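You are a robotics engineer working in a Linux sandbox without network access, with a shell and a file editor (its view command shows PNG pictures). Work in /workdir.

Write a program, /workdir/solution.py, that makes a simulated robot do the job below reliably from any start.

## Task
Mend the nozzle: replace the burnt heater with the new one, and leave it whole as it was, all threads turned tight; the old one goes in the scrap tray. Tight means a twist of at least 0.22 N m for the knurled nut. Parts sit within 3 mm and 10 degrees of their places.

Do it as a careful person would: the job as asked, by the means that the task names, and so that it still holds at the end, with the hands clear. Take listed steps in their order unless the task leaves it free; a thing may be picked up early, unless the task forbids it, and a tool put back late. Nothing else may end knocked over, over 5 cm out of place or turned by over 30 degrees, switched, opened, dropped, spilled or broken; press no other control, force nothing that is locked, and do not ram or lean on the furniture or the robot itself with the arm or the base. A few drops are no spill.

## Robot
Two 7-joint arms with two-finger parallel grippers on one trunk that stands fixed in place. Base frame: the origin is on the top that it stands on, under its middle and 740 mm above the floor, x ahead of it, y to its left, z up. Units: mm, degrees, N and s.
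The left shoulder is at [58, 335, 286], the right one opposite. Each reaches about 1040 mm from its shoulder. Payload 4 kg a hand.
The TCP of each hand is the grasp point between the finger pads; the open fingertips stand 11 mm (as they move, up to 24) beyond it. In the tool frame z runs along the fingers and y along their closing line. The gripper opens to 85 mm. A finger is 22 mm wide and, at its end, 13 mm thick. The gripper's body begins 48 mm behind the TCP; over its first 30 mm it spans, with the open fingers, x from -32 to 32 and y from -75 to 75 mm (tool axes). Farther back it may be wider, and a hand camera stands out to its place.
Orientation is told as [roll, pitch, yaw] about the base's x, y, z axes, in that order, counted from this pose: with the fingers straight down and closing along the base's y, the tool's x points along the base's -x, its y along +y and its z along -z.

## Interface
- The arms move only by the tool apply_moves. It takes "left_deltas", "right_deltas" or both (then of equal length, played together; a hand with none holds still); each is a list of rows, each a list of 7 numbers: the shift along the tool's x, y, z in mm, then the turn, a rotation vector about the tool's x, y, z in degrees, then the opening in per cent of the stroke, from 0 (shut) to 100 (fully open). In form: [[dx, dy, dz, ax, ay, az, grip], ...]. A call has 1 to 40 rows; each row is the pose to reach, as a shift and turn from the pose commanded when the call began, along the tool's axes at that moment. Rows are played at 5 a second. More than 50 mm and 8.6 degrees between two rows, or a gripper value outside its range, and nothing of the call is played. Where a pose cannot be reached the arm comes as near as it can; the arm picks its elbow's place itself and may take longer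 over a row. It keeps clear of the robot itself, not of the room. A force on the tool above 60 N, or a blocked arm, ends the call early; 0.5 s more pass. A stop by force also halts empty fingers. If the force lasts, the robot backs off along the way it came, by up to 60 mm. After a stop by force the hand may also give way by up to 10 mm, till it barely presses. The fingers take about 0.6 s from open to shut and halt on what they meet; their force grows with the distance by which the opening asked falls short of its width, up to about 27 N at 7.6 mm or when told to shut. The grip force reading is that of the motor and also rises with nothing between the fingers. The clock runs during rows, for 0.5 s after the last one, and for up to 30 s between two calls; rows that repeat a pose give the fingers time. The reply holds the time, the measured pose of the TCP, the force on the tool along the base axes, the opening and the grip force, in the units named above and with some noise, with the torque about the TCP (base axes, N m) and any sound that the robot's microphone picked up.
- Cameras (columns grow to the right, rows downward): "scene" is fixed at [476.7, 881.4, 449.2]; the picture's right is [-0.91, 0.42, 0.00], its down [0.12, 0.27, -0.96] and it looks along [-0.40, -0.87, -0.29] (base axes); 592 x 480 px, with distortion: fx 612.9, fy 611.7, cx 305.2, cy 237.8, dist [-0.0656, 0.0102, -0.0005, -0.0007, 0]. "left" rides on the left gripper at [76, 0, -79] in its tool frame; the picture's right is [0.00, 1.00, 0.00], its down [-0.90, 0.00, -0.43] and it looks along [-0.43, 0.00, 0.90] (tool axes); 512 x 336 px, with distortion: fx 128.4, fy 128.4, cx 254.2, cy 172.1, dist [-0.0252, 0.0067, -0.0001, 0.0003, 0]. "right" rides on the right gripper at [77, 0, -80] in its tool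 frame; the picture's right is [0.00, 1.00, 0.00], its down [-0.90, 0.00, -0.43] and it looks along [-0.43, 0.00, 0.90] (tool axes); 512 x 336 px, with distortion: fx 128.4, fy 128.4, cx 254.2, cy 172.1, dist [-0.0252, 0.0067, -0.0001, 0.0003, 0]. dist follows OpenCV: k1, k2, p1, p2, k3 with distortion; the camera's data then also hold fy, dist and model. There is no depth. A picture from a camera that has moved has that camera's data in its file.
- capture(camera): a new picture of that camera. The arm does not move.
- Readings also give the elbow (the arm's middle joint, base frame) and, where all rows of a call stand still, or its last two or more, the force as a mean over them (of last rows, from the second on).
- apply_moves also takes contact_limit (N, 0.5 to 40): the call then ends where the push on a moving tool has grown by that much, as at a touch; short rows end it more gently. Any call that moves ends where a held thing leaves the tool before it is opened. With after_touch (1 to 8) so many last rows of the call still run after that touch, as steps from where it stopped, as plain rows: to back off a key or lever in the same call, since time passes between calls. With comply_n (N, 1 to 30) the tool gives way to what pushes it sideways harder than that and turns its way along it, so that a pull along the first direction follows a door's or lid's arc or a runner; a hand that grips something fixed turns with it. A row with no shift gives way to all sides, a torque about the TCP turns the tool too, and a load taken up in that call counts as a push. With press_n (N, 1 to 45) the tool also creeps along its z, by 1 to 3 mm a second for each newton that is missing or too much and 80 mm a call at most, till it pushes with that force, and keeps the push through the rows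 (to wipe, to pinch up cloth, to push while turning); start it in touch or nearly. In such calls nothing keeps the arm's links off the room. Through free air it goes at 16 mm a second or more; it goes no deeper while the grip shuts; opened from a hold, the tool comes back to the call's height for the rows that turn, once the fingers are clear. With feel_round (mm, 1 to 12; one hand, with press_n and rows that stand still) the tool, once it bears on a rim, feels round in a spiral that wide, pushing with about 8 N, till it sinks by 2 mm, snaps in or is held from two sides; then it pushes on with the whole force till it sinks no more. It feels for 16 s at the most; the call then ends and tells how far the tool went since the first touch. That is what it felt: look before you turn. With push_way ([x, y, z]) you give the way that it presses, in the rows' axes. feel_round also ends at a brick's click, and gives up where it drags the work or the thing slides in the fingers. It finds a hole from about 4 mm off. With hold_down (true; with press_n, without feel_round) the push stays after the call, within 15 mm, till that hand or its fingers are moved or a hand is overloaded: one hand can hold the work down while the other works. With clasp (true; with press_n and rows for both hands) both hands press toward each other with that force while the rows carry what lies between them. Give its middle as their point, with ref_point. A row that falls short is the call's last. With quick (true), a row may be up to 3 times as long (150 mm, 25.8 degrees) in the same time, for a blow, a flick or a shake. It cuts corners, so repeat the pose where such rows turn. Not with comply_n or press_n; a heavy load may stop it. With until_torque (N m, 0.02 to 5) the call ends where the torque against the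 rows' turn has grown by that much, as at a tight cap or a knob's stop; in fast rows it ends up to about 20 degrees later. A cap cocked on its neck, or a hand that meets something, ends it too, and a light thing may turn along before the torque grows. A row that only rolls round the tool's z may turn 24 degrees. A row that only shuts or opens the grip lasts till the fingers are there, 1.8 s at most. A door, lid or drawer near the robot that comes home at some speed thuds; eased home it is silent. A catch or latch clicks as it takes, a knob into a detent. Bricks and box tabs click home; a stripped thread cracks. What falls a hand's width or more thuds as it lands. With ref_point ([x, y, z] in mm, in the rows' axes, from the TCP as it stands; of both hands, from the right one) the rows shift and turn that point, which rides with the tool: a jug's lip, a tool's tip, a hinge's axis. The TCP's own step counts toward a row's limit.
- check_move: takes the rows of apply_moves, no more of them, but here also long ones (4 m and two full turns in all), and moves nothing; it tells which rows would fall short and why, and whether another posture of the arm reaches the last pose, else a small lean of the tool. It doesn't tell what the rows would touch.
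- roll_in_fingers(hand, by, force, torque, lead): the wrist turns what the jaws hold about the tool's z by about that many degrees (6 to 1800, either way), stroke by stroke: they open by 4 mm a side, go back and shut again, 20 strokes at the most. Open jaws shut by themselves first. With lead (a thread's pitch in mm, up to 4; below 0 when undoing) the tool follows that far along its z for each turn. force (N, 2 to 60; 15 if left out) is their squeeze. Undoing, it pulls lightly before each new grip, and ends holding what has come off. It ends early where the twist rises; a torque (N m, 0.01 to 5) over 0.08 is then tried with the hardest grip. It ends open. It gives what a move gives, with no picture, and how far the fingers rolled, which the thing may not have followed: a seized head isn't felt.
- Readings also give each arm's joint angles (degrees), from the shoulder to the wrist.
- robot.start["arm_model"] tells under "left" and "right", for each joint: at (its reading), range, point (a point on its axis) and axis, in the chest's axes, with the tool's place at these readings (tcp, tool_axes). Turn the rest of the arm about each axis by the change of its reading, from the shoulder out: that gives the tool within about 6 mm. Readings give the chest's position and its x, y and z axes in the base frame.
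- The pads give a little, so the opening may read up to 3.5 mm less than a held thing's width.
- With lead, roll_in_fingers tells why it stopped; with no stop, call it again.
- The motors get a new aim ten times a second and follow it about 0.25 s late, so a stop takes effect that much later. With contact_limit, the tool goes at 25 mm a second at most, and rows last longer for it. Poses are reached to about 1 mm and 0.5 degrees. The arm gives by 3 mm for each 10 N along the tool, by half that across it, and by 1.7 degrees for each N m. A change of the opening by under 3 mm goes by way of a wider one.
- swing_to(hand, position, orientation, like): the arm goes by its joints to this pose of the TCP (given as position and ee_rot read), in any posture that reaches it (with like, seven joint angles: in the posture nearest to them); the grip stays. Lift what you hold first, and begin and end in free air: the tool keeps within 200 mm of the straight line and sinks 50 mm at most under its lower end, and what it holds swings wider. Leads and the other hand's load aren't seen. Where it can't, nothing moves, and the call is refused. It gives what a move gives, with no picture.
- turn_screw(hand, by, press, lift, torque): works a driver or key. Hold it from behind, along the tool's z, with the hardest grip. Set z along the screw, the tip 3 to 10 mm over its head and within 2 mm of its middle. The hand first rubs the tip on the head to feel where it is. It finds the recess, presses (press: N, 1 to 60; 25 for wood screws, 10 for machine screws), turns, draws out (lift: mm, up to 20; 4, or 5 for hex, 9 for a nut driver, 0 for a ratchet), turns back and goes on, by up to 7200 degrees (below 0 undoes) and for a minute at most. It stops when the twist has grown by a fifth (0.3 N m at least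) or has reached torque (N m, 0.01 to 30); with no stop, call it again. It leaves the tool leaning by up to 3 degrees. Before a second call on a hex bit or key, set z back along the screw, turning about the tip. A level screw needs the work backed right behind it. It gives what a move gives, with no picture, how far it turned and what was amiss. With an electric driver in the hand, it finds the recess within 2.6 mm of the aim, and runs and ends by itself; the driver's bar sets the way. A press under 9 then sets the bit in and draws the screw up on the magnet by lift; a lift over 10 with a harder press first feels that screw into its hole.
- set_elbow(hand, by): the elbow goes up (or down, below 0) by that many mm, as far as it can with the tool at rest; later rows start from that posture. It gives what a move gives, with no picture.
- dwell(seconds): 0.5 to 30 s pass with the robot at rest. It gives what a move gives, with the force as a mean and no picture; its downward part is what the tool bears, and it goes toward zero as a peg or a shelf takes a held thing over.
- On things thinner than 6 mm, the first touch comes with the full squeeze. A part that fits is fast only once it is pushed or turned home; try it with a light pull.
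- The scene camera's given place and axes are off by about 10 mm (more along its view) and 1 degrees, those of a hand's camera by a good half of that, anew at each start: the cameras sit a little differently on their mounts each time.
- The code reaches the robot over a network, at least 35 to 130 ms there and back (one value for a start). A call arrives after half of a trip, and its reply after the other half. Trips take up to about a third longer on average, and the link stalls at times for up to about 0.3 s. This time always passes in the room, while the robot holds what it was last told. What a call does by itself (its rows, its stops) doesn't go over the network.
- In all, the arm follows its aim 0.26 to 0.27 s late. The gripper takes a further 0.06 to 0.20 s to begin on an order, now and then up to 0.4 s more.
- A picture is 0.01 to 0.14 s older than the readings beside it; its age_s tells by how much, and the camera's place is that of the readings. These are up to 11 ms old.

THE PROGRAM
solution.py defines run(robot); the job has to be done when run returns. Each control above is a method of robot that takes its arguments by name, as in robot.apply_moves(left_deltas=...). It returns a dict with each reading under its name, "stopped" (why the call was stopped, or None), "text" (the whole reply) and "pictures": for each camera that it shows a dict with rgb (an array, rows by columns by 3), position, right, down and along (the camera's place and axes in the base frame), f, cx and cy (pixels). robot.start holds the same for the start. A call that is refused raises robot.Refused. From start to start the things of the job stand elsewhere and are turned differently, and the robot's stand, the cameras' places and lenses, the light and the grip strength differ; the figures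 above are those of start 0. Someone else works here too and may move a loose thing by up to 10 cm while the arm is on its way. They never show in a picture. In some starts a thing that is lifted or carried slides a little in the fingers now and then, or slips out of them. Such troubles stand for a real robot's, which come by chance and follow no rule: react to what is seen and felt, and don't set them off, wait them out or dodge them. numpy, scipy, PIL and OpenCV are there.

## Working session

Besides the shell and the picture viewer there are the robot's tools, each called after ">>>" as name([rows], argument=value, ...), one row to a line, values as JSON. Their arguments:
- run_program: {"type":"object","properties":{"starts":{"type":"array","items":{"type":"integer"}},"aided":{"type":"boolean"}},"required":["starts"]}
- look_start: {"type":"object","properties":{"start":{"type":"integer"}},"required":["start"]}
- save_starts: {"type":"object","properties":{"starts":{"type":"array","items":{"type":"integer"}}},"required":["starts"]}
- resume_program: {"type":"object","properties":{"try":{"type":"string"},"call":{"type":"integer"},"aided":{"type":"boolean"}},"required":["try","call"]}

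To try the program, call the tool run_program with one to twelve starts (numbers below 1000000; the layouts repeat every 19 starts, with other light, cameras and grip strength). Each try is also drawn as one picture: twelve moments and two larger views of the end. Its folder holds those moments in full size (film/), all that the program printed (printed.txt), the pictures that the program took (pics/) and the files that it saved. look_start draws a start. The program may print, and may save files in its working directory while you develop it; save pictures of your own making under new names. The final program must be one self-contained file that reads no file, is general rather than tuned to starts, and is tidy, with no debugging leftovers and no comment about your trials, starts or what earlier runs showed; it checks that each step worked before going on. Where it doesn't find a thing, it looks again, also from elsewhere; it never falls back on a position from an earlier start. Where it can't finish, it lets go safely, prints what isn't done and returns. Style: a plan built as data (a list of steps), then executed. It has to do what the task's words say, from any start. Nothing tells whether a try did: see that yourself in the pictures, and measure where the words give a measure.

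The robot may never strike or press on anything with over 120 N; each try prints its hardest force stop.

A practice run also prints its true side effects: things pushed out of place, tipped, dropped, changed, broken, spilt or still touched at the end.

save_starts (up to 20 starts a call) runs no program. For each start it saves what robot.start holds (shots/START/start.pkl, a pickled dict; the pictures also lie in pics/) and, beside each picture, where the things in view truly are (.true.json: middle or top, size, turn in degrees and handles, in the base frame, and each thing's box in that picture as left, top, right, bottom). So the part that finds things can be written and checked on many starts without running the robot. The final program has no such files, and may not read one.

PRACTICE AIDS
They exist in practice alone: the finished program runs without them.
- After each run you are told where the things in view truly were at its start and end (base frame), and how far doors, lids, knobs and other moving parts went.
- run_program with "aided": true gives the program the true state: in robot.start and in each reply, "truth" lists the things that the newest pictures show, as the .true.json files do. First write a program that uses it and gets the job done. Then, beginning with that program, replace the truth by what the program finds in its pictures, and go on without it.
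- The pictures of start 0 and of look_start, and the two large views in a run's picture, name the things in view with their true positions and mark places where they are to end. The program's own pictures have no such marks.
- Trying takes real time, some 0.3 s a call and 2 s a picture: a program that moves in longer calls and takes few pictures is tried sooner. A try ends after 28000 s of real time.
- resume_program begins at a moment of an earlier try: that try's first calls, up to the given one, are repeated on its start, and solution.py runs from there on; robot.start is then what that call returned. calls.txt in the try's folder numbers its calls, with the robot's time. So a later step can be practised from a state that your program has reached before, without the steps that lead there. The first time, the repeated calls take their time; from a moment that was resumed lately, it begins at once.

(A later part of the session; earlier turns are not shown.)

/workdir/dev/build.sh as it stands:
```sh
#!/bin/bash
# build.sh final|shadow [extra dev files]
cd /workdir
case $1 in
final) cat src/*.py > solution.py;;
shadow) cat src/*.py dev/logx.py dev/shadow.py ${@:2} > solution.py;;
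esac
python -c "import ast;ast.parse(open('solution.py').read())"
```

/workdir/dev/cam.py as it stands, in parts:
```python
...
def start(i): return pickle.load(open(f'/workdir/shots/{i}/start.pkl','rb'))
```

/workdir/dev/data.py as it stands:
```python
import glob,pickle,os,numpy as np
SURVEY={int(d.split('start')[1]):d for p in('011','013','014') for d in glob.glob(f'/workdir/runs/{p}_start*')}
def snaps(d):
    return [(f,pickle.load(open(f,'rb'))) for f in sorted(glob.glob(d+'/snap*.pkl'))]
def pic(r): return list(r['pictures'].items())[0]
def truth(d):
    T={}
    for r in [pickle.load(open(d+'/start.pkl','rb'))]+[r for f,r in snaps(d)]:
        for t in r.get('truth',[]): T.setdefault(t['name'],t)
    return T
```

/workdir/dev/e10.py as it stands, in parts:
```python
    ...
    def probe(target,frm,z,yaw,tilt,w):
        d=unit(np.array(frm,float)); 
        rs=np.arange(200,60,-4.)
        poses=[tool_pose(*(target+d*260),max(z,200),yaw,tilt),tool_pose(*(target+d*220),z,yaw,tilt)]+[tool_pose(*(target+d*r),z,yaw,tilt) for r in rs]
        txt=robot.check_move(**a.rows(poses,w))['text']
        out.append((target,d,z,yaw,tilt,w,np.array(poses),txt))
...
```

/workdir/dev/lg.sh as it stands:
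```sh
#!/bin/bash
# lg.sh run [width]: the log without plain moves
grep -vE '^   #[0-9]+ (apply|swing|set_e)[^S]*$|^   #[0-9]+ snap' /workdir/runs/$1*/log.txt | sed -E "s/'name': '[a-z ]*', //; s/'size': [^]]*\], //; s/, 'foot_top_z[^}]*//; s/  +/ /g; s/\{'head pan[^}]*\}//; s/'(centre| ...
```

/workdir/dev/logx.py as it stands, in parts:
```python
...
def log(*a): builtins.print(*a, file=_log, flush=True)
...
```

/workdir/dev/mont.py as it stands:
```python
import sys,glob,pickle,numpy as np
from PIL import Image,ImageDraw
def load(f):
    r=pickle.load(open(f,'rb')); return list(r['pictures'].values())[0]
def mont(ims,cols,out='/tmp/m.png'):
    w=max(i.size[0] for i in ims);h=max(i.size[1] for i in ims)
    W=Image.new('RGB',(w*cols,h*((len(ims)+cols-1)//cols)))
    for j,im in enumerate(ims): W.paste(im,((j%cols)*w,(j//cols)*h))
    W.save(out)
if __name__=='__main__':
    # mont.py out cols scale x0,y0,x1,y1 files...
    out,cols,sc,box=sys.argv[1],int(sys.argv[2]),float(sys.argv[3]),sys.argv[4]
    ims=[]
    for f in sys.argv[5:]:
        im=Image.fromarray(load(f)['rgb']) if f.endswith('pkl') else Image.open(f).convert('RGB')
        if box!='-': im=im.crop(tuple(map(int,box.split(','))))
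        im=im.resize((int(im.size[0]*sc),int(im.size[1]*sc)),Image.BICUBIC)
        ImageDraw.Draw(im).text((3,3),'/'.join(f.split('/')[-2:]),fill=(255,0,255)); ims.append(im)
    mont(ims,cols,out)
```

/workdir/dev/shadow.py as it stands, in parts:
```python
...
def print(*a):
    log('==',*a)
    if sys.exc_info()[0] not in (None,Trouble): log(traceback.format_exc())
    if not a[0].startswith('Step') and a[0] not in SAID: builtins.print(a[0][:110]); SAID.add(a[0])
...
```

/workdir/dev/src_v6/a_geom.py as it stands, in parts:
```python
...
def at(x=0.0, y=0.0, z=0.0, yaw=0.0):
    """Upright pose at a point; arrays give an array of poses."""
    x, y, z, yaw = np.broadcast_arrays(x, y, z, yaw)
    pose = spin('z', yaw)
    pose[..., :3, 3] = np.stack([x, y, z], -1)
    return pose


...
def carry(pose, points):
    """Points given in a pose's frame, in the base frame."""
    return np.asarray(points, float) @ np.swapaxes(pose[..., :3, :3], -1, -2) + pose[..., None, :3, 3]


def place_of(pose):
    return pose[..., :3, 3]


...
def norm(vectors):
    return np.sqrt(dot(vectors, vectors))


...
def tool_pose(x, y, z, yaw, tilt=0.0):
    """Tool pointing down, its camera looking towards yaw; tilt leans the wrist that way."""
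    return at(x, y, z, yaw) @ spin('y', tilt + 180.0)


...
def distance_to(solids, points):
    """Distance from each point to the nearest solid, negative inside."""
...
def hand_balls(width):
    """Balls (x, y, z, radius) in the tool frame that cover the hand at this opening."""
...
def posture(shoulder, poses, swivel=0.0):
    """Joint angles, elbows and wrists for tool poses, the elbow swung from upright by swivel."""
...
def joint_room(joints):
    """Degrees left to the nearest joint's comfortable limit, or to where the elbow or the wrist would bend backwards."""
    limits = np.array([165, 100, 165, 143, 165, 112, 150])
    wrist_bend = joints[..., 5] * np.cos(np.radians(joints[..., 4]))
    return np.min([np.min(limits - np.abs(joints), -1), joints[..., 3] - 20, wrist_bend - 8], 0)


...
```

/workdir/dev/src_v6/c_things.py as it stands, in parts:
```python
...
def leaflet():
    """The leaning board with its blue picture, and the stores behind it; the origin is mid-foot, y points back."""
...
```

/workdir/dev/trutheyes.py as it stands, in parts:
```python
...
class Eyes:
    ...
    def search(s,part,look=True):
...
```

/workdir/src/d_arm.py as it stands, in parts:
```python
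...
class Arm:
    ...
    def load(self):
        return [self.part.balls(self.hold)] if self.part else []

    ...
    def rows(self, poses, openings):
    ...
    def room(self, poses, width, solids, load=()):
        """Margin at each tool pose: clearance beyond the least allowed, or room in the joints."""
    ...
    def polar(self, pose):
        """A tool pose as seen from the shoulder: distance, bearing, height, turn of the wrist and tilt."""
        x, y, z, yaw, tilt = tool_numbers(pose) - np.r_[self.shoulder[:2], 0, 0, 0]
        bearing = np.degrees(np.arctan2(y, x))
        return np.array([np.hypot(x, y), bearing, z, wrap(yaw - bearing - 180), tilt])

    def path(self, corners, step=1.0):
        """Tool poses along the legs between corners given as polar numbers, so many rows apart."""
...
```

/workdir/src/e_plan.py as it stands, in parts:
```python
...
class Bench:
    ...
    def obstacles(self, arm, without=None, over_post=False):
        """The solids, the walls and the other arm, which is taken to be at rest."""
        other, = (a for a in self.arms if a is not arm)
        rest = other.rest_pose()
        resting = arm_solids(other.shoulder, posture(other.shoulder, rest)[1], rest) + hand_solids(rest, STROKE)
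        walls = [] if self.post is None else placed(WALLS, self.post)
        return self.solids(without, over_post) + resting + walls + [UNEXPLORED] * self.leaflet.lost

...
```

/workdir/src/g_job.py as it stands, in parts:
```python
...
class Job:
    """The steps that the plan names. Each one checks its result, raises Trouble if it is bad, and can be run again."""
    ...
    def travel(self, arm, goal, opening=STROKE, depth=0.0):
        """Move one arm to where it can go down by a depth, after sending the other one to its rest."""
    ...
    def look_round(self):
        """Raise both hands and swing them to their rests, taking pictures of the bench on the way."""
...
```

```bash
cd /workdir && bash dev/lg.sh 042_start222 170 | sed -n '/Step 11/,/Step 13/p' | grep -v "^with_plug True" | head -120;  bash dev/lg.sh 042_start221 170 | sed -n '/Step 11/,/Step 13/p' | grep -v "^with_plug True" | head -40
```

```text
== Step 11: put the burnt heater in the scrap tray.
next_move right tray score 20 put [ 154.4 -80.8 63. -170. -15. ]
CHAOS drop burnt heater [-21.2 118.7 124.6 5.3 50. ]
== Trouble: chaos drop of the burnt heater.
with_plug False burnt heater FALLEN mid=[-83.9 109.4 25.6] axis=[-0, 0, -1] truth={[-96, 110, 25], -95, 0}
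locate burnt heater lost hand glimpse=[-83.9 109.4 25.6] [0.52, 0.52, 0.52]
with_plug False burnt heater FALLEN mid=[-84.3 109.4 25.6] axis=[-0, 0, -1] truth={[-96, 110, 25], -95, 0}
locate burnt heater lost hand glimpse=[-84.3 109.4 25.6] [0.57, 0.57, 0.41]
with_plug False burnt heater FALLEN mid=[-84.3 109.4 25.6] axis=[-0, 0, -1] truth={[-96, 110, 25], -95, 0}
locate burnt heater lost hand glimpse=[-84.3 109.4 25.6] [0.55, 0.55, 0.55]
locate burnt heater FALLEN mid=[-84.4 109.4 25.6] axis=[-0, 0, -1] truth={[-96, 110, 25], -95, 0} bench glimpse=[-84.4 109.4 25.6] [0.56, 0.56, 0.35]
next_move right tray score 13 put [ 156.2 -78.3 52.9 -152.9 -30. ]
confirm True burnt heater FALLEN mid=[-83.9 109.5 25.6] axis=[-0, 0, -1] truth={[-96, 110, 25], -95, 0} moved [0.5 0.1 0. ] [0.55]
check_hold burnt heater FALLEN mid=[150.2 -81.1 98.8] axis=[0, -0, -1] truth={[138, -79, 98], -102, 0} change [-0. 0. 0. 0. 0. -0.] [0.48, 0.5]
confirm True scrap tray at [147.9 -79. 0. ] err [-2.1 1. 0. ] yaw -0.3 tilt 0.0/0 moved [-1.9 2.6 0. ] [0.51]
 #145 apply r t434/577 p[156.4 -77.9 53.2] r[0.2 -30.0 -152.9] T-0.01 w40.4 q[56 40 3 116 -18 53 -12] STOP 18: touch 
lower burnt heater above 0.8
confirm True scrap tray at [148.2 -79.2 0. ] err [-1.8 0.8 0. ] yaw -0.0 tilt 0.0/0 moved [ 0.3 -0.2 0. ] [0.56]
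with_plug False burnt heater FALLEN mid=[148.9 -81.6 29.6] axis=[-0, -0, -1] truth={[137, -79, 29], -102, 0}
locate burnt heater lost tray glimpse=[148.9 -81.6 29.6] [0.53, 0.53, 0.24]
with_plug False burnt heater FALLEN mid=[149.1 -81.7 29.6] axis=[-0, -0, -1] truth={[137, -79, 29], -102, 0}
locate burnt heater lost tray glimpse=[149.1 -81.7 29.6] [0.52, 0.52, 0.23]
with_plug False burnt heater FALLEN mid=[149.1 -81.6 29.6] axis=[-0, -0, -1] truth={[137, -79, 29], -102, 0}
locate burnt heater lost tray glimpse=[149.1 -81.6 29.6] [0.53, 0.53, 0.31]
with_plug False burnt heater FALLEN mid=[149. -81.5 29.6] axis=[-0, -0, -1] truth={[137, -79, 29], -102, 0}
locate burnt heater lost tray glimpse=[149. -81.5 29.6] [0.54, 0.54, 0.32]
locate burnt heater FALLEN mid=[149. -81.4 29.6] axis=[-0, -0, -1] truth={[137, -79, 29], -102, 0} tray glimpse=[149. -81.4 29.6] [0.53, 0.53, 0.33]
== Step 12: fit the new heater.
next_move right post score 10 put [129.9 200.4 109. 115.8 0. ]
      6  check the arm would meet the other arm
== Trouble: the right arm did not get there: there is no clear way.
next_move right post score 4 put [129.9 200.4 109. 35.8 0. ]
 check the arm would meet the other arm
confirm True new heater at [176.1 345.5 0. ] err [0.3 0.9 0. ] yaw -0.6 tilt 0.0/0 moved [0.3 0.3 0. ] [0.57]
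CHAOS drop new heater [-22.4 122.5 162.5 13.4 55. ]
== Trouble: chaos drop of the new heater.
locate new heater lost hand glimpse=[-104. 193. 25.6] [0.49, 0.49, 0.49]
locate new heater FALLEN mid=[-103. 192.3 25.6] axis=[-0, -0, -1] truth={[-114, 188, 25], 112, 180} bench glimpse=[-103. 192.3 25.6] [0.59, 0.58, 0.35]
next_move right bench score 10 put [ -7.5 -156.3 48.9 -30. -30. ]
confirm True new heater FALLEN mid=[-103. 192.9 25.6] axis=[-0, -0, -1] truth={[-114, 188, 25], 112, 180} moved [0. 0.6 0. ] [0.64]
check_hold new heater FALLEN mid=[ -0.4 -159.5 95.9] axis=[0, -0, -1] truth={[12, -160, 95], -91, 180} change [ 0. -0. -0. -0. -0. -0.] [0.64, 0.69]
 #203 apply r t626/870 p[-7.2 -156.1 49.4] r[-0.2 -30.1 -29.9] T0.00 w40.9 q[111 40 -23 130 31 48 -11] STOP 19: touch 
lower new heater above 0.5
locate new heater lost bench glimpse=[ -0.9 -159. 25.6] [0.66, 0.43, 0.42]
locate new heater FALLEN mid=[ -0.8 -159.3 25.6] axis=[-0, 0, -1] truth={[11, -160, 25], -91, 180} bench glimpse=[ -0.8 -159.3 25.6] [0.65, 0.65, 0.39]
next_move right bench score 8 put [193.7 329.6 34.4 170. -15. ]
next_move left bench score 2 put [-52. 252.6 30.7 -50. -45. ]
== Trouble: there is no clear way on for the new heater.
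next_move left bench score 0 put [ -45.6 -163. 34.4 20. 15. ]
next_move left bench score -2 put [ -17. -167.4 30.7 -20. 45. ]
calibrate left mount [0. 0. 0. 0. 0. 0.] [0.71]
confirm True new heater FALLEN mid=[ -0.8 -159.3 25.6] axis=[-0, 0, -1] truth={[11, -160, 25], -91, 180} moved [0. 0. 0.] []
check_hold new heater FALLEN mid=[ -33. -162.3 104.1] axis=[-0.94, 0.34, -0.06] truth={[-39, -160, 103], 70, 91} change [14.8 -0. -5.6 -0. -3.3 -0. ] [0.2, 0.64]
 #229 apply l t731/1012 p[-22.2 -166.3 30.8] r[0.3 48.2 -20] T-0.01 w40.8 q[58 72 -40 72 -4 68 120] STOP 14: touch 
lower new heater above 14.2
== Trouble: the new heater did not come to rest at the height of the bench.
move_from_hand left bench score 8 put [174. 333.8 41.4 160. -41.7]
check_hold new heater FALLEN mid=[178.7 332.8 95. ] axis=[0, 0, -1] truth={[177, 333, 89], -111, 177} change [-0. -0. 0. 0. -0. -0.] [0.68, 0.68]
 #235 apply l t748/1037 p[174.8 333.5 49.4] r[0.1 -41.4 159.8] T0.02 w40.8 q[22 43 13 132 -2 46 13] STOP 16: touch 
lower new heater above 8.0
locate new heater lost bench glimpse=[148.4 345.4 25.6] [0.57, 0.57, 0.38]
locate new heater lost bench glimpse=[166.8 336.3 25.6] [0.38, 0.42, 0.41]
locate new heater FALLEN mid=[166.7 336.3 25.6] axis=[0, 0, -1] truth={[178, 332, 25], -111, 180} bench glimpse=[166.7 336.3 25.6] [0.46, 0.3, 0.3]
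next_move left bench score -9 put [-13. 222.2 38.1 50. -45. ]
next_move right bench score 16 put [196.4 321.7 30.7 -30. 45. ]
confirm True new heater FALLEN mid=[167.7 336.3 25.6] axis=[0, 0, -1] truth={[178, 332, 25], -111, 180} moved [ 0.9 0. -0. ] [0.67]
check_hold new heater FALLEN mid=[178.1 333.5 89.9] axis=[-0.86, 0.5, -0] truth={[178, 334, 101], 60, 90} change [ 0. 0. -0. 0. -0. -0.] [0.59, 0.59]
 #260 apply r t837/1141 p[195.9 323.0 31] r[-0.1 45.0 -30.2] T0.02 w40.7 q[43 75 -42 60 -6 53 97] STOP 20: touch 
lower new heater above 0.5
with_plug False new heater FALLEN mid=[193.7 374.2 25.6] axis=[-0, -0, -1] truth={[207, 390, 16], -121, 90}
locate new heater lost bench glimpse=[193.7 374.2 25.6] [0.3, 0.29, 0.34]
locate new heater FALLEN mid=[200.9 380.7 20.5] axis=[-0.87, 0.5, 0] truth={[207, 390, 16], -121, 90} bench glimpse=[200.9 380.7 20.5] [0.52, 0.52, 0.3]
      4 == Trouble: no arm has room to stand the new heater up.
locate new heater lost bench glimpse=[182.6 390.8 20.5] [0.52, 0.52, 0.52]
== Trouble: the right arm did not get there: the arm fell short.
locate new heater lost bench glimpse=[182.6 390.8 20.5] [0.52, 0.52, 0.52]
locate new heater lost bench glimpse=[200.8 380.7 20.5] [0.43, 0.43, 0.4]
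locate new heater FALLEN mid=[200.8 380.8 20.5] axis=[-0.86, 0.5, 0] truth={[207, 390, 16], -121, 90} bench glimpse=[200.8 380.8 20.5] [0.46, 0.46, 0.34]
next_move left bench score -3 put [-45.7 226.1 42.1 50. -30. ]
calibrate left mount [0. 0. 0. 0. 0. 0.] [0.55]
confirm True new heater FALLEN mid=[200.8 380.8 20.5] axis=[-0.86, 0.5, 0] truth={[207, 390, 16], -121, 90} moved [0. 0. 0.] []
check_hold new heater FALLEN mid=[-41.5 231.5 97.4] axis=[0.77, -0.64, 0] truth={[-43, 229, 85], 50, 90} change [ 2.4 -10.4 0. -0. -0. -0.6] [0.16, 0.51]
 #295 apply l t986/1317 p[-42.8 231.6 42.7] r[0.1 -30.9 50] T0.02 w50.1 q[106 45 -37 133 28 44 -37] STOP 15: touch 
lower new heater above 8.4
with_plug False new heater FALLEN mid=[-34.7 237.5 20.5] axis=[0.56, -0.83, -0] truth={[-40, 235, 16], 50, 90}
locate new heater lost bench glimpse=[-34.7 237.5 20.5] [0.43, 0.43, 0.43]
locate new heater FALLEN mid=[-34.8 243.7 20.5] axis=[0.75, -0.66, -0] truth={[-40, 235, 16], 50, 90} bench glimpse=[-34.8 243.7 20.5] [0.54, 0.54, 0.37]
next_move right post score 6 put [129.9 200.4 109. 41.1 0. ]
next_move right bench score 11 put [189.4 328.2 44.8 -20. 60. ]
confirm True new heater FALLEN mid=[-31.8 242.5 20.5] axis=[0.77, -0.64, -0] truth={[-40, 235, 16], 50, 90} moved [ 2.5 -1.7 0. ] [0.52]
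check_hold new heater at [176.2 332.2 69.3] err [-0. -0.3 2.3] yaw 8.0 tilt 0.2/0 change [-0. 0. 0. -0. 0. 0.] [0.6, 0.62]
 #319 apply r t1064/1404 p[187.5 328.6 45.9] r[-0.2 60.1 -20.2] T-0.02 w40.4 q[51 81 -16 41 -42 80 119] STOP 19: touch 
lower new heater above 1.9
locate new heater lost bench glimpse=[175.8 332.8 24.4] [0.55, 0.39, 0.37]
locate new heater at [175.8 333. 0. ] err [-0.4 -0.5 0. ] yaw -1.7 tilt 0.0/0 bench glimpse=[175.8 333. 24.4] [0.61, 0.62, 0.33]
next_move right post score 5 put [129.9 200.4 109. 40.8 0. ]
      6  check the arm would meet the other arm
== Trouble: the right arm did not get there: there is no clear way.
next_move right post score 1 put [ 129.9 200.4 109. -149.2 -0. ]
      6  check the arm would meet the other arm
== Trouble: the right arm did not get there: there is no clear way.
next_move right bench score -10 put [-38.1 236. 59. 180. -0. ]
      6  check the arm would meet the other arm
== Trouble: the right arm did not get there: there is no clear way.
next_move right bench score -11 put [ -38.1 236. 59. -180. -0. ]
      6  check the arm would meet the other arm
== Trouble: the right arm did not get there: there is no clear way.
next_move left bench score -14 put [-53.6 193.8 57.5 60. -30. ]
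calibrate left mount [ 0.5 -0.5 11.2 -0. 0.1 0.2] [0.66]
confirm True new heater at [175.8 333. 0. ] err [-0.4 -0.5 0. ] yaw -1.7 tilt 0.0/0 moved [0. 0. 0.] []
check_hold new heater at [-50.7 202. 69.7] err [-0.7 0.7 -0.3] yaw -3.6 tilt 0.2/1 change [ 0. 0. 0. 0. -0. -0.] [0.63, 0.74]
 #365 apply l t1144/1541 p[-53.6 196.5 59] r[0.0 -30.2 60] T0.01 w40.2 q[110 38 -20 128 10 47 -19] STOP 19: touch 
lower new heater above 0.4
confirm True new heater at [-49.7 202.8 -0. ] err [ 0.3 1.5 -0. ] yaw -3.7 tilt 0.0/0 moved [0.3 2.8 0. ] [0.66]
next_move right post score 13 put [129.9 200.4 109. 160.8 0. ]
confirm True new heater at [-51.4 202.3 -0. ] err [-1.4 0.9 -0. ] yaw -3.7 tilt 0.0/0 moved [-1.7 -0.5 0. ] [0.6]
check_hold new heater at [130.9 200.3 165.8] err [-1.6 0.1 -0.2] yaw -3.6 tilt 0.1/0 change [ 0. -0. 0. -0. 0. 0.] [0.51, 0.51]
 #384 apply r t1199/1610 p[129.3 200.6 120.7] r[-0.1 -0.1 161.1] T-0.01 w40.8 q[83 40 0 83 0 56 -101] STOP 24: touch 
lower new heater above 9.6
turn_to_stop 12 False above 9.4
== Step 11: put the burnt heater in the scrap tray.
next_move right tray score 15 put [ 105.8 -128.6 61.5 -160. -30. ]
CHAOS no room
check_hold burnt heater at [ 98. -130.3 73.4] err [-0.5 -0.3 -0.6] yaw -0.1 tilt 0.1/0 change [ 0. 0. 0. -0. -0. 0.] [0.43, 0.45]
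confirm True scrap tray at [ 97.5 -129.7 0. ] err [-2.5 0.3 0. ] yaw -0.5 tilt 0.0/0 moved [-1.6 1.4 0. ] [0.49]
 #104 apply r t289/385 p[105.7 -128.6 61] r[-0.1 -30.0 -160] T-0.03 w40.3 q[41 36 -16 130 -12 40 -25] STOP 19: touch 
lower burnt heater above -0.1
confirm True burnt heater at [ 98.7 -130.6 4. ] err [-0.8 0.4 0. ] yaw -0.1 tilt 0.0/0 moved [-0.3 0.5 0. ] [0.44]
confirm True scrap tray at [ 101.2 -130. -0. ] err [ 1.2 -0. -0. ] yaw 0.3 tilt 0.0/0 moved [ 3.7 -0.3 -0. ] [0.51]
== Step 12: fit the new heater.
next_move right post score 24 put [ 79.7 150.2 109. 137. -0. ]
confirm True new heater at [196.9 118. 0. ] err [0.1 0.2 0. ] yaw -0.1 tilt 0.0/0 moved [0.9 0. 0. ] [0.52]
CHAOS drop new heater [209. 130.7 191. -42.4 55. ]
== Trouble: chaos drop of the new heater.
locate new heater lost hand glimpse=[216.3 194. 20.5] [0.33, 0.32, 0.31]
with_plug False new heater at [206.9 187.3 0. ] err [0. 0.1 0. ] yaw 1.1 tilt 0.0/0
locate new heater lost hand glimpse=[206.9 187.3 24.4] [0.44, 0.44, 0.45]
locate new heater at [206.9 187.5 0. ] err [-0. 0.2 0. ] yaw -1.6 tilt 0.0/0 bench glimpse=[206.9 187.5 24.4] [0.52, 0.52, 0.27]
next_move right post score 24 put [ 79.7 150.2 109. -27.5 0. ]
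confirm True new heater at [207.2 187.5 0. ] err [0.2 0.3 0. ] yaw -1.6 tilt 0.0/0 moved [0.3 0. 0. ] [0.54]
check_hold new heater at [ 79.4 150. 163.6] err [-1.1 0.2 -0.4] yaw -1.1 tilt 0.2/0 change [ 0. -0. 0. 0. 0. 0.] [0.51, 0.53]
 #143 apply r t395/535 p[79.7 150.0 108.9] r[-0.1 -0.2 -27.5] T0.01 w40.9 q[88 36 1 96 0 49 65] STOP 29: touch 
lower new heater above -0.1
 #144 apply r t396/536 p[80.0 149.4 109] r[-0.1 0.0 -26.1] T-0.02 w40.9 q[88 36 0 96 0 48 67] STOP 4: the torque grew by the amount asked 
turn_to_stop 12 True above 0.0
 #145 apply r t398/539 p[79.7 150.5 108.7] r[0.0 0.1 -31.5] T0.01 w40.9 q[88 36 1 96 -1 48 62] STOP 9: the torque grew by the amount asked 
turn_to_stop -13 True above -0.3
turn_to_stop 3 False above -0.3
feel_for_fork ok
== Step 13: refit the heat guard.
```

```bash
cd /workdir && cat dev/selfc.py; grep -l "check_move" dev/*.py; grep -h "check" runs/042_start219/log.txt | grep "#" | head -20; grep -h -A12 "def probe" dev/*.py | head -40; cat dev/vlib.py
```

```text
exec(open('/workdir/dev/vlib.py').read())
import re
o,rd=pickle.load(open('runs/025_start8/probe.pkl','rb'))
class R: start=pickle.load(open('runs/025_start8/start.pkl','rb'))
J=Job(R); L,A=J.arms; J.bench.leaflet.lost=False; J.bench.leaflet.pose=at(5000)
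S=J.bench.obstacles(A); zs=np.arange(330,59,-10.)
for x,y,yaw,t in o:
    rows=[int(k) for k in re.findall(r'\d+',t.split('(')[0])]; rows=[k-6 for k in rows if k>7]
    P=tool_pose(x,y,zs,yaw); hb=hand_balls(63); g=distance_to(S,carry(P,hb[:,:3]))-hb[:,3]; m=g.min(1)
    k=rows[0] if rows else len(zs)
    print(x,y,yaw,'free min %.0f'%m[:k].min(initial=99),('BLOCK z%d margin %.0f ball %s'%(zs[k],m[k],hb[g[k].argmin()].round(0)) if rows else ''), t[t.find('(row'):][:45] if rows else '')
dev/base.py
dev/e10.py
dev/e9.py
dev/fallback_v1.py
dev/logx.py
dev/p2.py
dev/t.py
   #122 check (row 4: the arm would meet the robot's body; short by 5.0 mm and 0.0 d
   #123 check (row 5: the arm would meet the robot's body; short by 13.0 mm and 0.0 
   #124 check (row 4: the arm would meet the robot's body; short by 5.0 mm and 0.0 d
   #125 check (row 4: the arm would meet the robot's body; short by 5.0 mm and 0.0 d
   #126 check (row 4: the arm would meet the robot's body; short by 5.0 mm and 0.0 d
   #127 check (row 4: the arm would meet the robot's body; short by 5.0 mm and 0.0 d
   #131 check (row 20: the arm would meet the robot's body; short by 16.0 mm and 3.0
   #132 check (row 20: the arm would meet the robot's body; short by 25.0 mm and 3.0
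   #133 check (row 20: the arm would meet the robot's body; short by 16.0 mm and 3.0
   #134 check (row 20: the arm would meet the robot's body; short by 16.0 mm and 3.0
   #135 check (row 20: the arm would meet the robot's body; short by 16.0 mm and 3.0
   #136 check (row 20: the arm would meet the robot's body; short by 16.0 mm and 3.0
   #137 check (row 29: the arm would meet the robot's body; short by 11.0 mm and 1.0
   #138 check (row 28: the arm would meet the robot's body; short by 11.0 mm and 2.0
   #139 check (row 31: the arm would meet the robot's body; short by 11.0 mm and 2.0
   #140 check (row 28: the arm would meet the robot's body; short by 11.0 mm and 1.0
   #141 check (row 30: the arm would meet the robot's body; short by 8.0 mm and 2.0 
   #142 check (row 31: the arm would meet the robot's body; short by 9.0 mm and 2.0 
    def probe(target,frm,z,yaw,tilt,w):
        d=unit(np.array(frm,float)); 
        rs=np.arange(200,60,-4.)
        poses=[tool_pose(*(target+d*260),max(z,200),yaw,tilt),tool_pose(*(target+d*220),z,yaw,tilt)]+[tool_pose(*(target+d*r),z,yaw,tilt) for r in rs]
        txt=robot.check_move(**a.rows(poses,w))['text']
        out.append((target,d,z,yaw,tilt,w,np.array(poses),txt))
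    for w in (85,59):
        for z in (25,109,144,185,225):
            for yaw in range(0,360,30): probe(np.array([60,-330.]),(110,80),z,yaw+6,0,w)
    for z in (25,60,120):
        for yaw in range(0,360,30): probe(np.array([0,0.]),(1,-1),z,yaw,0,63)
    for tilt,yaw in ((30,36),(45,36),(-30,216),(45,70),(60,36)):
        for z in (22,55,110): probe(np.array([60,-330.]),(110,80),z,yaw,tilt,74)
import sys,time; sys.path.insert(0,'/workdir/dev')
from data import *
from mont import mont
from PIL import Image,ImageDraw
import os
for n in('a_geom','b_vision','c_things','d_arm','e_plan','f_eyes','g_job'):
    if os.path.exists(f'/workdir/src/{n}.py'): exec(compile(open(f'/workdir/src/{n}.py').read(),n,'exec'))
np.set_printoptions(suppress=True,precision=2,linewidth=200)
def tool_of(rd,n):
    P=at(*rd[n+'_position']); P[:3,:3]=Rotation.from_euler('xyz',rd[n+'_ee_rot'],degrees=True).as_matrix(); return P@FINGERS_DOWN
def fingers(tool,w):
    tip=fingertip(w); out=[block(tool,(-32,-70,-80),(32,70,-48))]
    for s in(0,180): out+=[block(tool@spin('z',s),(-13,w/2-1,tip-45),(13,w/2+15,tip+2)),block(tool@spin('z',s),(-21,w/2+3,-60),(21,w/2+35,tip-36))]
    return out
def mkview(r,mount=np.eye(4)):
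    n,p=pic(r); rd=r['readings']; bl=[]
    if n!='scene': bl=fingers(tool_of(rd,n),rd[n+'_grip_width'])
    v=View(n,p,mount,bl); v.r=r; return v
def draw(M,pose,view,solids=[],half=45,sc=4,text=''):
    model=M.prisms; frame=view.frame; solids=solids+placed(M.hiding,pose)+MAST
    T=np.linalg.inv(frame)@pose; u,v,_=view.pixels(carry(T@model[-1].pose,[(0,0,model[-1].height/2)])); 
    u2,v2,_=view.pixels(carry(T@model[0].pose,[(0,0,model[0].height/2)])); x0,y0=int((u[0]+u2[0])/2-half),int((v[0]+v2[0])/2-half)
    im=Image.fromarray(view.picture['rgb']).crop((x0,y0,x0+2*half,y0+2*half)).resize((2*half*sc,)*2,Image.BICUBIC); d=ImageDraw.Draw(im)
    for pr in model:
        Tc=T@pr.pose; e=place_of(np.linalg.inv(Tc))[None]; P,o,k=edges(pr,e); ok=k[0]>0
        if solids: ok&=in_sight(place_of(frame),carry(pose@pr.pose,P[0]),solids+view.blockers)
        u,v,_=view.pixels(carry(Tc,P[0]))
        for a,b,kk in zip(u[ok],v[ok],k[0][ok]):
            a,b=(a+.5-x0)*sc,(b+.5-y0)*sc; d.ellipse([a-1.2,b-1.2,a+1.2,b+1.2],fill=(0,255,0) if kk==1 else (0,255,255))
    d.text((2,2),text,fill=(255,0,255)); return im
def true_post(T):
    n=T['knurled nut']; return at(*n['centre'][:2],0,n['yaw']-90)
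def tagview(r):
    n,p=pic(r); rd=r['readings']; t=r['tag']; bl=[]
    for a,y in(('left',335),('right',-335)):
        T=tool_of(rd,a); bl+=arm_solids(np.array([58,y,286.]),np.array(rd[a+'_elbow']),T)+(finger_solids if a==n else hand_solids)(T,rd[a+'_grip_width'])
    v=View(n,p,t['mounts'].get(n,np.eye(4)),bl); v.r=r; return v
TN={'nut':'knurled nut','ring':'clamp ring','guard':'heat guard','burnt heater':'burnt heater','new heater':'heater','scrap tray':'scrap tray','leaflet':'leaflet','nozzle':'knurled nut'}
def tpose(t,th): return at(*t['centre'],t['yaw']-90)@at(-11.5*(th.key=='plug'),0,-th.height/2)
def crop_at(v,p,half=40,size=300,text=''):
    u,w,_=v.pixels(carry(np.linalg.inv(v.frame),[p])); x0,y0=int(u[0]-half),int(w[0]-half)
    im=Image.fromarray(v.picture['rgb']).crop((x0,y0,x0+2*half,y0+2*half)).resize((size,size),Image.BICUBIC); ImageDraw.Draw(im).text((2,2),text,fill=(255,0,255)); return im
def job_at(d,r):
    class R: start=pickle.load(open(d+'/start.pkl','rb'))
    if 'arm_model' not in R.start: R.start=dict(pickle.load(open('/workdir/runs/019_start1/start.pkl','rb')),**R.start)
    J=Job(R)
    for n,v in r['tag']['things'].items(): p=J.bench.things[n]; p.place,p.pose=v[:2]; p.lost=p.pose is None or v[2] is True; p.tumbled=len(v)>3 and v[3]
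    return J
```

```bash
cd /workdir && cat > dev/p7.py <<'EOF'

def run(robot):
    J=Job(robot); J.look_round(); J.bench.leaflet.lost=False; J.bench.leaflet.pose=at(5000); rng=np.random.default_rng(1); out=[]; t0=time.time()
    L,a=J.arms; S=J.bench.obstacles(a)
    log(a.travel(tool_pose(330,-150,330,200),S,60))
    targets=[np.array([0,0.]),L.shoulder[:2],a.shoulder[:2]]
    while len(out)<900 and time.time()-t0<1100:
        k=rng.choice([0,0,1,1,1,2]); b=rng.uniform(0,2*np.pi); d=np.array([np.cos(b),np.sin(b)]); z=rng.choice([25,45,60,90,110,130,170,220,260])+rng.uniform(-5,5)
        tilt=rng.choice([0,0,0,15,-15,30,-30,45,-45,60]); yaw=rng.uniform(0,360)
        rs=np.arange(420,20,-2.); P=tool_pose(*(targets[k]+rs[:,None]*d).T,z,yaw,tilt); hb=hand_balls(60)
        near=[s for s in S if norm(place_of(s.pose)[:2]-targets[k])<110]
        g=(distance_to(near,carry(P,hb[:,:3]))-hb[:,3]).min(1)
        if g.min()>-15 or g[0]<45: continue
        i0,i1=np.argmax(g<45),np.argmax(g<-15); P=P[np.linspace(i0,i1,30).astype(int)]
        if joint_room(posture(a.shoulder,P)[0]).min()<3 or a.room(P[0],60,S)<12 or a.room(P,60,[s for s in S if not any(s is n for n in near)]).min()<6: continue
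        up=a.polar(P[0]); hi=np.r_[up[:2],max(up[2],280),up[3:]]
        way=a.path([a.polar(a.aim),hi,up],0.5)
        if a.room(way,60,S).min()<10: continue
        way=a.path([a.polar(a.aim),hi]); way=np.concatenate([way[np.linspace(0,len(way)-1,8).astype(int)[1:]],P[:1],P[:1]])
        try: txt=robot.check_move(**a.rows(np.concatenate([way,P]),60))['text']
        except robot.Refused as e: continue
        out.append((k,P,txt))
    pickle.dump((out,dict(J.arms[0].readings,pictures=None)),open('probe.pkl','wb')); log(len(out),time.time()-t0)
EOF
bash dev/build.sh shadow dev/p7.py
```

```text
(no output)
```

>>> run_program(starts=[219], aided=true)

```text
start 219: the program crashed; ended at 0 s after 0 calls; force stops 0; side effects: none; picture: runs/043_start219/film.png
truly, at the start (base frame, mm): heater middle [178.0, 289.0, 25.0], turned -127.0 degrees; heat guard middle [80.0, 100.0, 80.0], turned 90.0 degrees; clamp ring middle [80.0, 100.0, 115.0], turned 90.0 degrees; knurled nut middle [80.0, 100.0, 126.0], turned 90.0 degrees; burnt heater middle [92.0, 100.0, 75.0], turned 90.0 degrees; scrap tray top [100.0, -180.0, 4.0], turned 87.0 degrees
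truly, at the end (base frame, mm): heater middle [178.0, 289.0, 25.0], turned -127.0 degrees; heat guard middle [80.0, 100.0, 80.0], turned 90.0 degrees; clamp ring middle [80.0, 100.0, 115.0], turned 90.0 degrees; knurled nut middle [80.0, 100.0, 126.0], turned 90.0 degrees; burnt heater middle [92.0, 100.0, 75.0], turned 90.0 degrees; scrap tray top [100.0, -180.0, 4.0], turned 87.0 degrees
Traceback (most recent call last):
  File "solution.py", line 1791, in run
    J=Job(robot); J.look_round(); J.bench.leaflet.lost=False; J.bench.leaflet.pose=at(5000); rng=np.random.default_rng(1); out=[]; t0=time.time()
  File "solution.py", line 1771, in init
    _init(J,robot); SPY.onstate=lambda:(pickle.dump(getstate(J),STATES),STATES.flush())
                    ^^^^^^^^^^^
AttributeError: 'NoneType' object has no attribute 'onstate' and no __dict__ for setting new attributes
```

```bash
cd /workdir && sed -i 's/^def run(robot):/def _run(robot):/' dev/p7.py && bash dev/build.sh shadow dev/p7.py
```

```text
(no output)
```

>>> run_program(starts=[219], aided=true)

```text
start 219: the program ran to its end; ended at 122 s after 915 calls; force stops 0; side effects: none; picture: runs/044_start219/film.png
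truly, at the start (base frame, mm): heater middle [178.0, 289.0, 25.0], turned -127.0 degrees; heat guard middle [80.0, 100.0, 80.0], turned 90.0 degrees; clamp ring middle [80.0, 100.0, 115.0], turned 90.0 degrees; knurled nut middle [80.0, 100.0, 126.0], turned 90.0 degrees; burnt heater middle [92.0, 100.0, 75.0], turned 90.0 degrees; scrap tray top [100.0, -180.0, 4.0], turned 87.0 degrees
truly, at the end (base frame, mm): heater middle [178.0, 289.0, 25.0], turned -127.0 degrees; heat guard middle [80.0, 100.0, 80.0], turned 90.0 degrees; clamp ring middle [80.0, 100.0, 115.0], turned 90.0 degrees; knurled nut middle [80.0, 100.0, 126.0], turned 90.0 degrees; burnt heater middle [92.0, 100.0, 75.0], turned 90.0 degrees; scrap tray top [100.0, -180.0, 4.0], turned 87.0 degrees; scrap tray middle [100.0, -180.0, 15.0], turned 87.0 degrees
```

```bash
cd /workdir && cat > dev/sc.py <<'EOF'
exec(open('/workdir/dev/vlib.py').read())
import re,collections
out,rd=pickle.load(open('runs/044_start219/probe.pkl','rb'))
class R: start=pickle.load(open('runs/044_start219/start.pkl','rb'))
J=Job(R); L,A=J.arms; J.bench.leaflet.lost=False; J.bench.leaflet.pose=at(5000); S=J.bench.obstacles(A)
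DATA=[]; kinds=collections.Counter()
for k,P,t in out:
    m=re.search(r'\(row (\d+): ([^;]*); short by ([\d.]+) mm',t)
    if not m: kinds[k,'free']+=1; DATA.append((k,P,30,'')); continue
    row=int(m[1])-10; kinds[k,m[2],row>0]+=1
    if row>0 and 'meet' in m[2]: DATA.append((k,P,row,m[2]))
EOF
cat > dev/t.py <<'EOF'
exec(open('/workdir/dev/sc.py').read())
print(len(out)); [print(k,v) for k,v in sorted(kinds.items(),key=str)]
for o in out[:4]: print(o[2][:400])
print({k:v for k,v in rd.items() if k.startswith('left')})
for k in range(3):
    M=np.array([A.room(P[min(r,29)],60,S) for kk,P,r,w in DATA if kk==k]); print(k,len(M),np.percentile(M,[0,5,25,50,75,90,95,99,100]))
EOF
OMP_NUM_THREADS=1 python dev/t.py
```

```text
900
(np.int64(0), "the arm would meet the robot's body", True) 122
(np.int64(0), 'free') 183
(np.int64(1), "the arm would meet the robot's body", False) 1
(np.int64(1), "the arm would meet the robot's body", True) 180
(np.int64(1), 'free') 81
(np.int64(1), 'the arm would meet the other arm', False) 5
(np.int64(1), 'the arm would meet the other arm', True) 238
(np.int64(2), "the arm would meet the robot's body", True) 43
(np.int64(2), 'free') 47
every row is in reach
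every row is in reach
every row is in reach
right hand would fall short: row 36, 37, 38, 39 (row 36: the arm would meet the robot's body; short by 3.0 mm and 0.0 degrees; no clear posture reaches the last pose from here)
{'left_position': [-30.2, 669.9, 449.9], 'left_ee_rot': [0.1, 0.0, -90.0], 'left_wrist_force': [0.2, -0.1, -0.2], 'left_wrist_torque': [0.02, 0.01, 0.01], 'left_grip_width': 85.0, 'left_finger_force': 0.0, 'left_joint angles': [-101.2, 5.7, 4.6, 74.3, -0.5, 100.0, 15.7], 'left_elbow': [47.6, 369.4, 705.0], "left joints allow a turn about the tool's z of": [330.0, -30.0]}
0 305 [-38.3  -16.68 -16.1  -15.42 -11.07  -6.23  -1.82   0.32   8.31]
1 499 [-35.73 -16.79 -15.37  -7.84  -1.26   5.19   8.49  14.05  23.88]
2 90 [-16.86 -16.59 -16.04 -15.37  -3.99   5.34   9.67  10.46  11.  ]
```

```bash
cd /workdir && wc -l src/*.py
```

```text
  215 src/a_geom.py
  224 src/b_vision.py
  133 src/c_things.py
  237 src/d_arm.py
  264 src/e_plan.py
  188 src/f_eyes.py
  409 src/g_job.py
 1670 total
```

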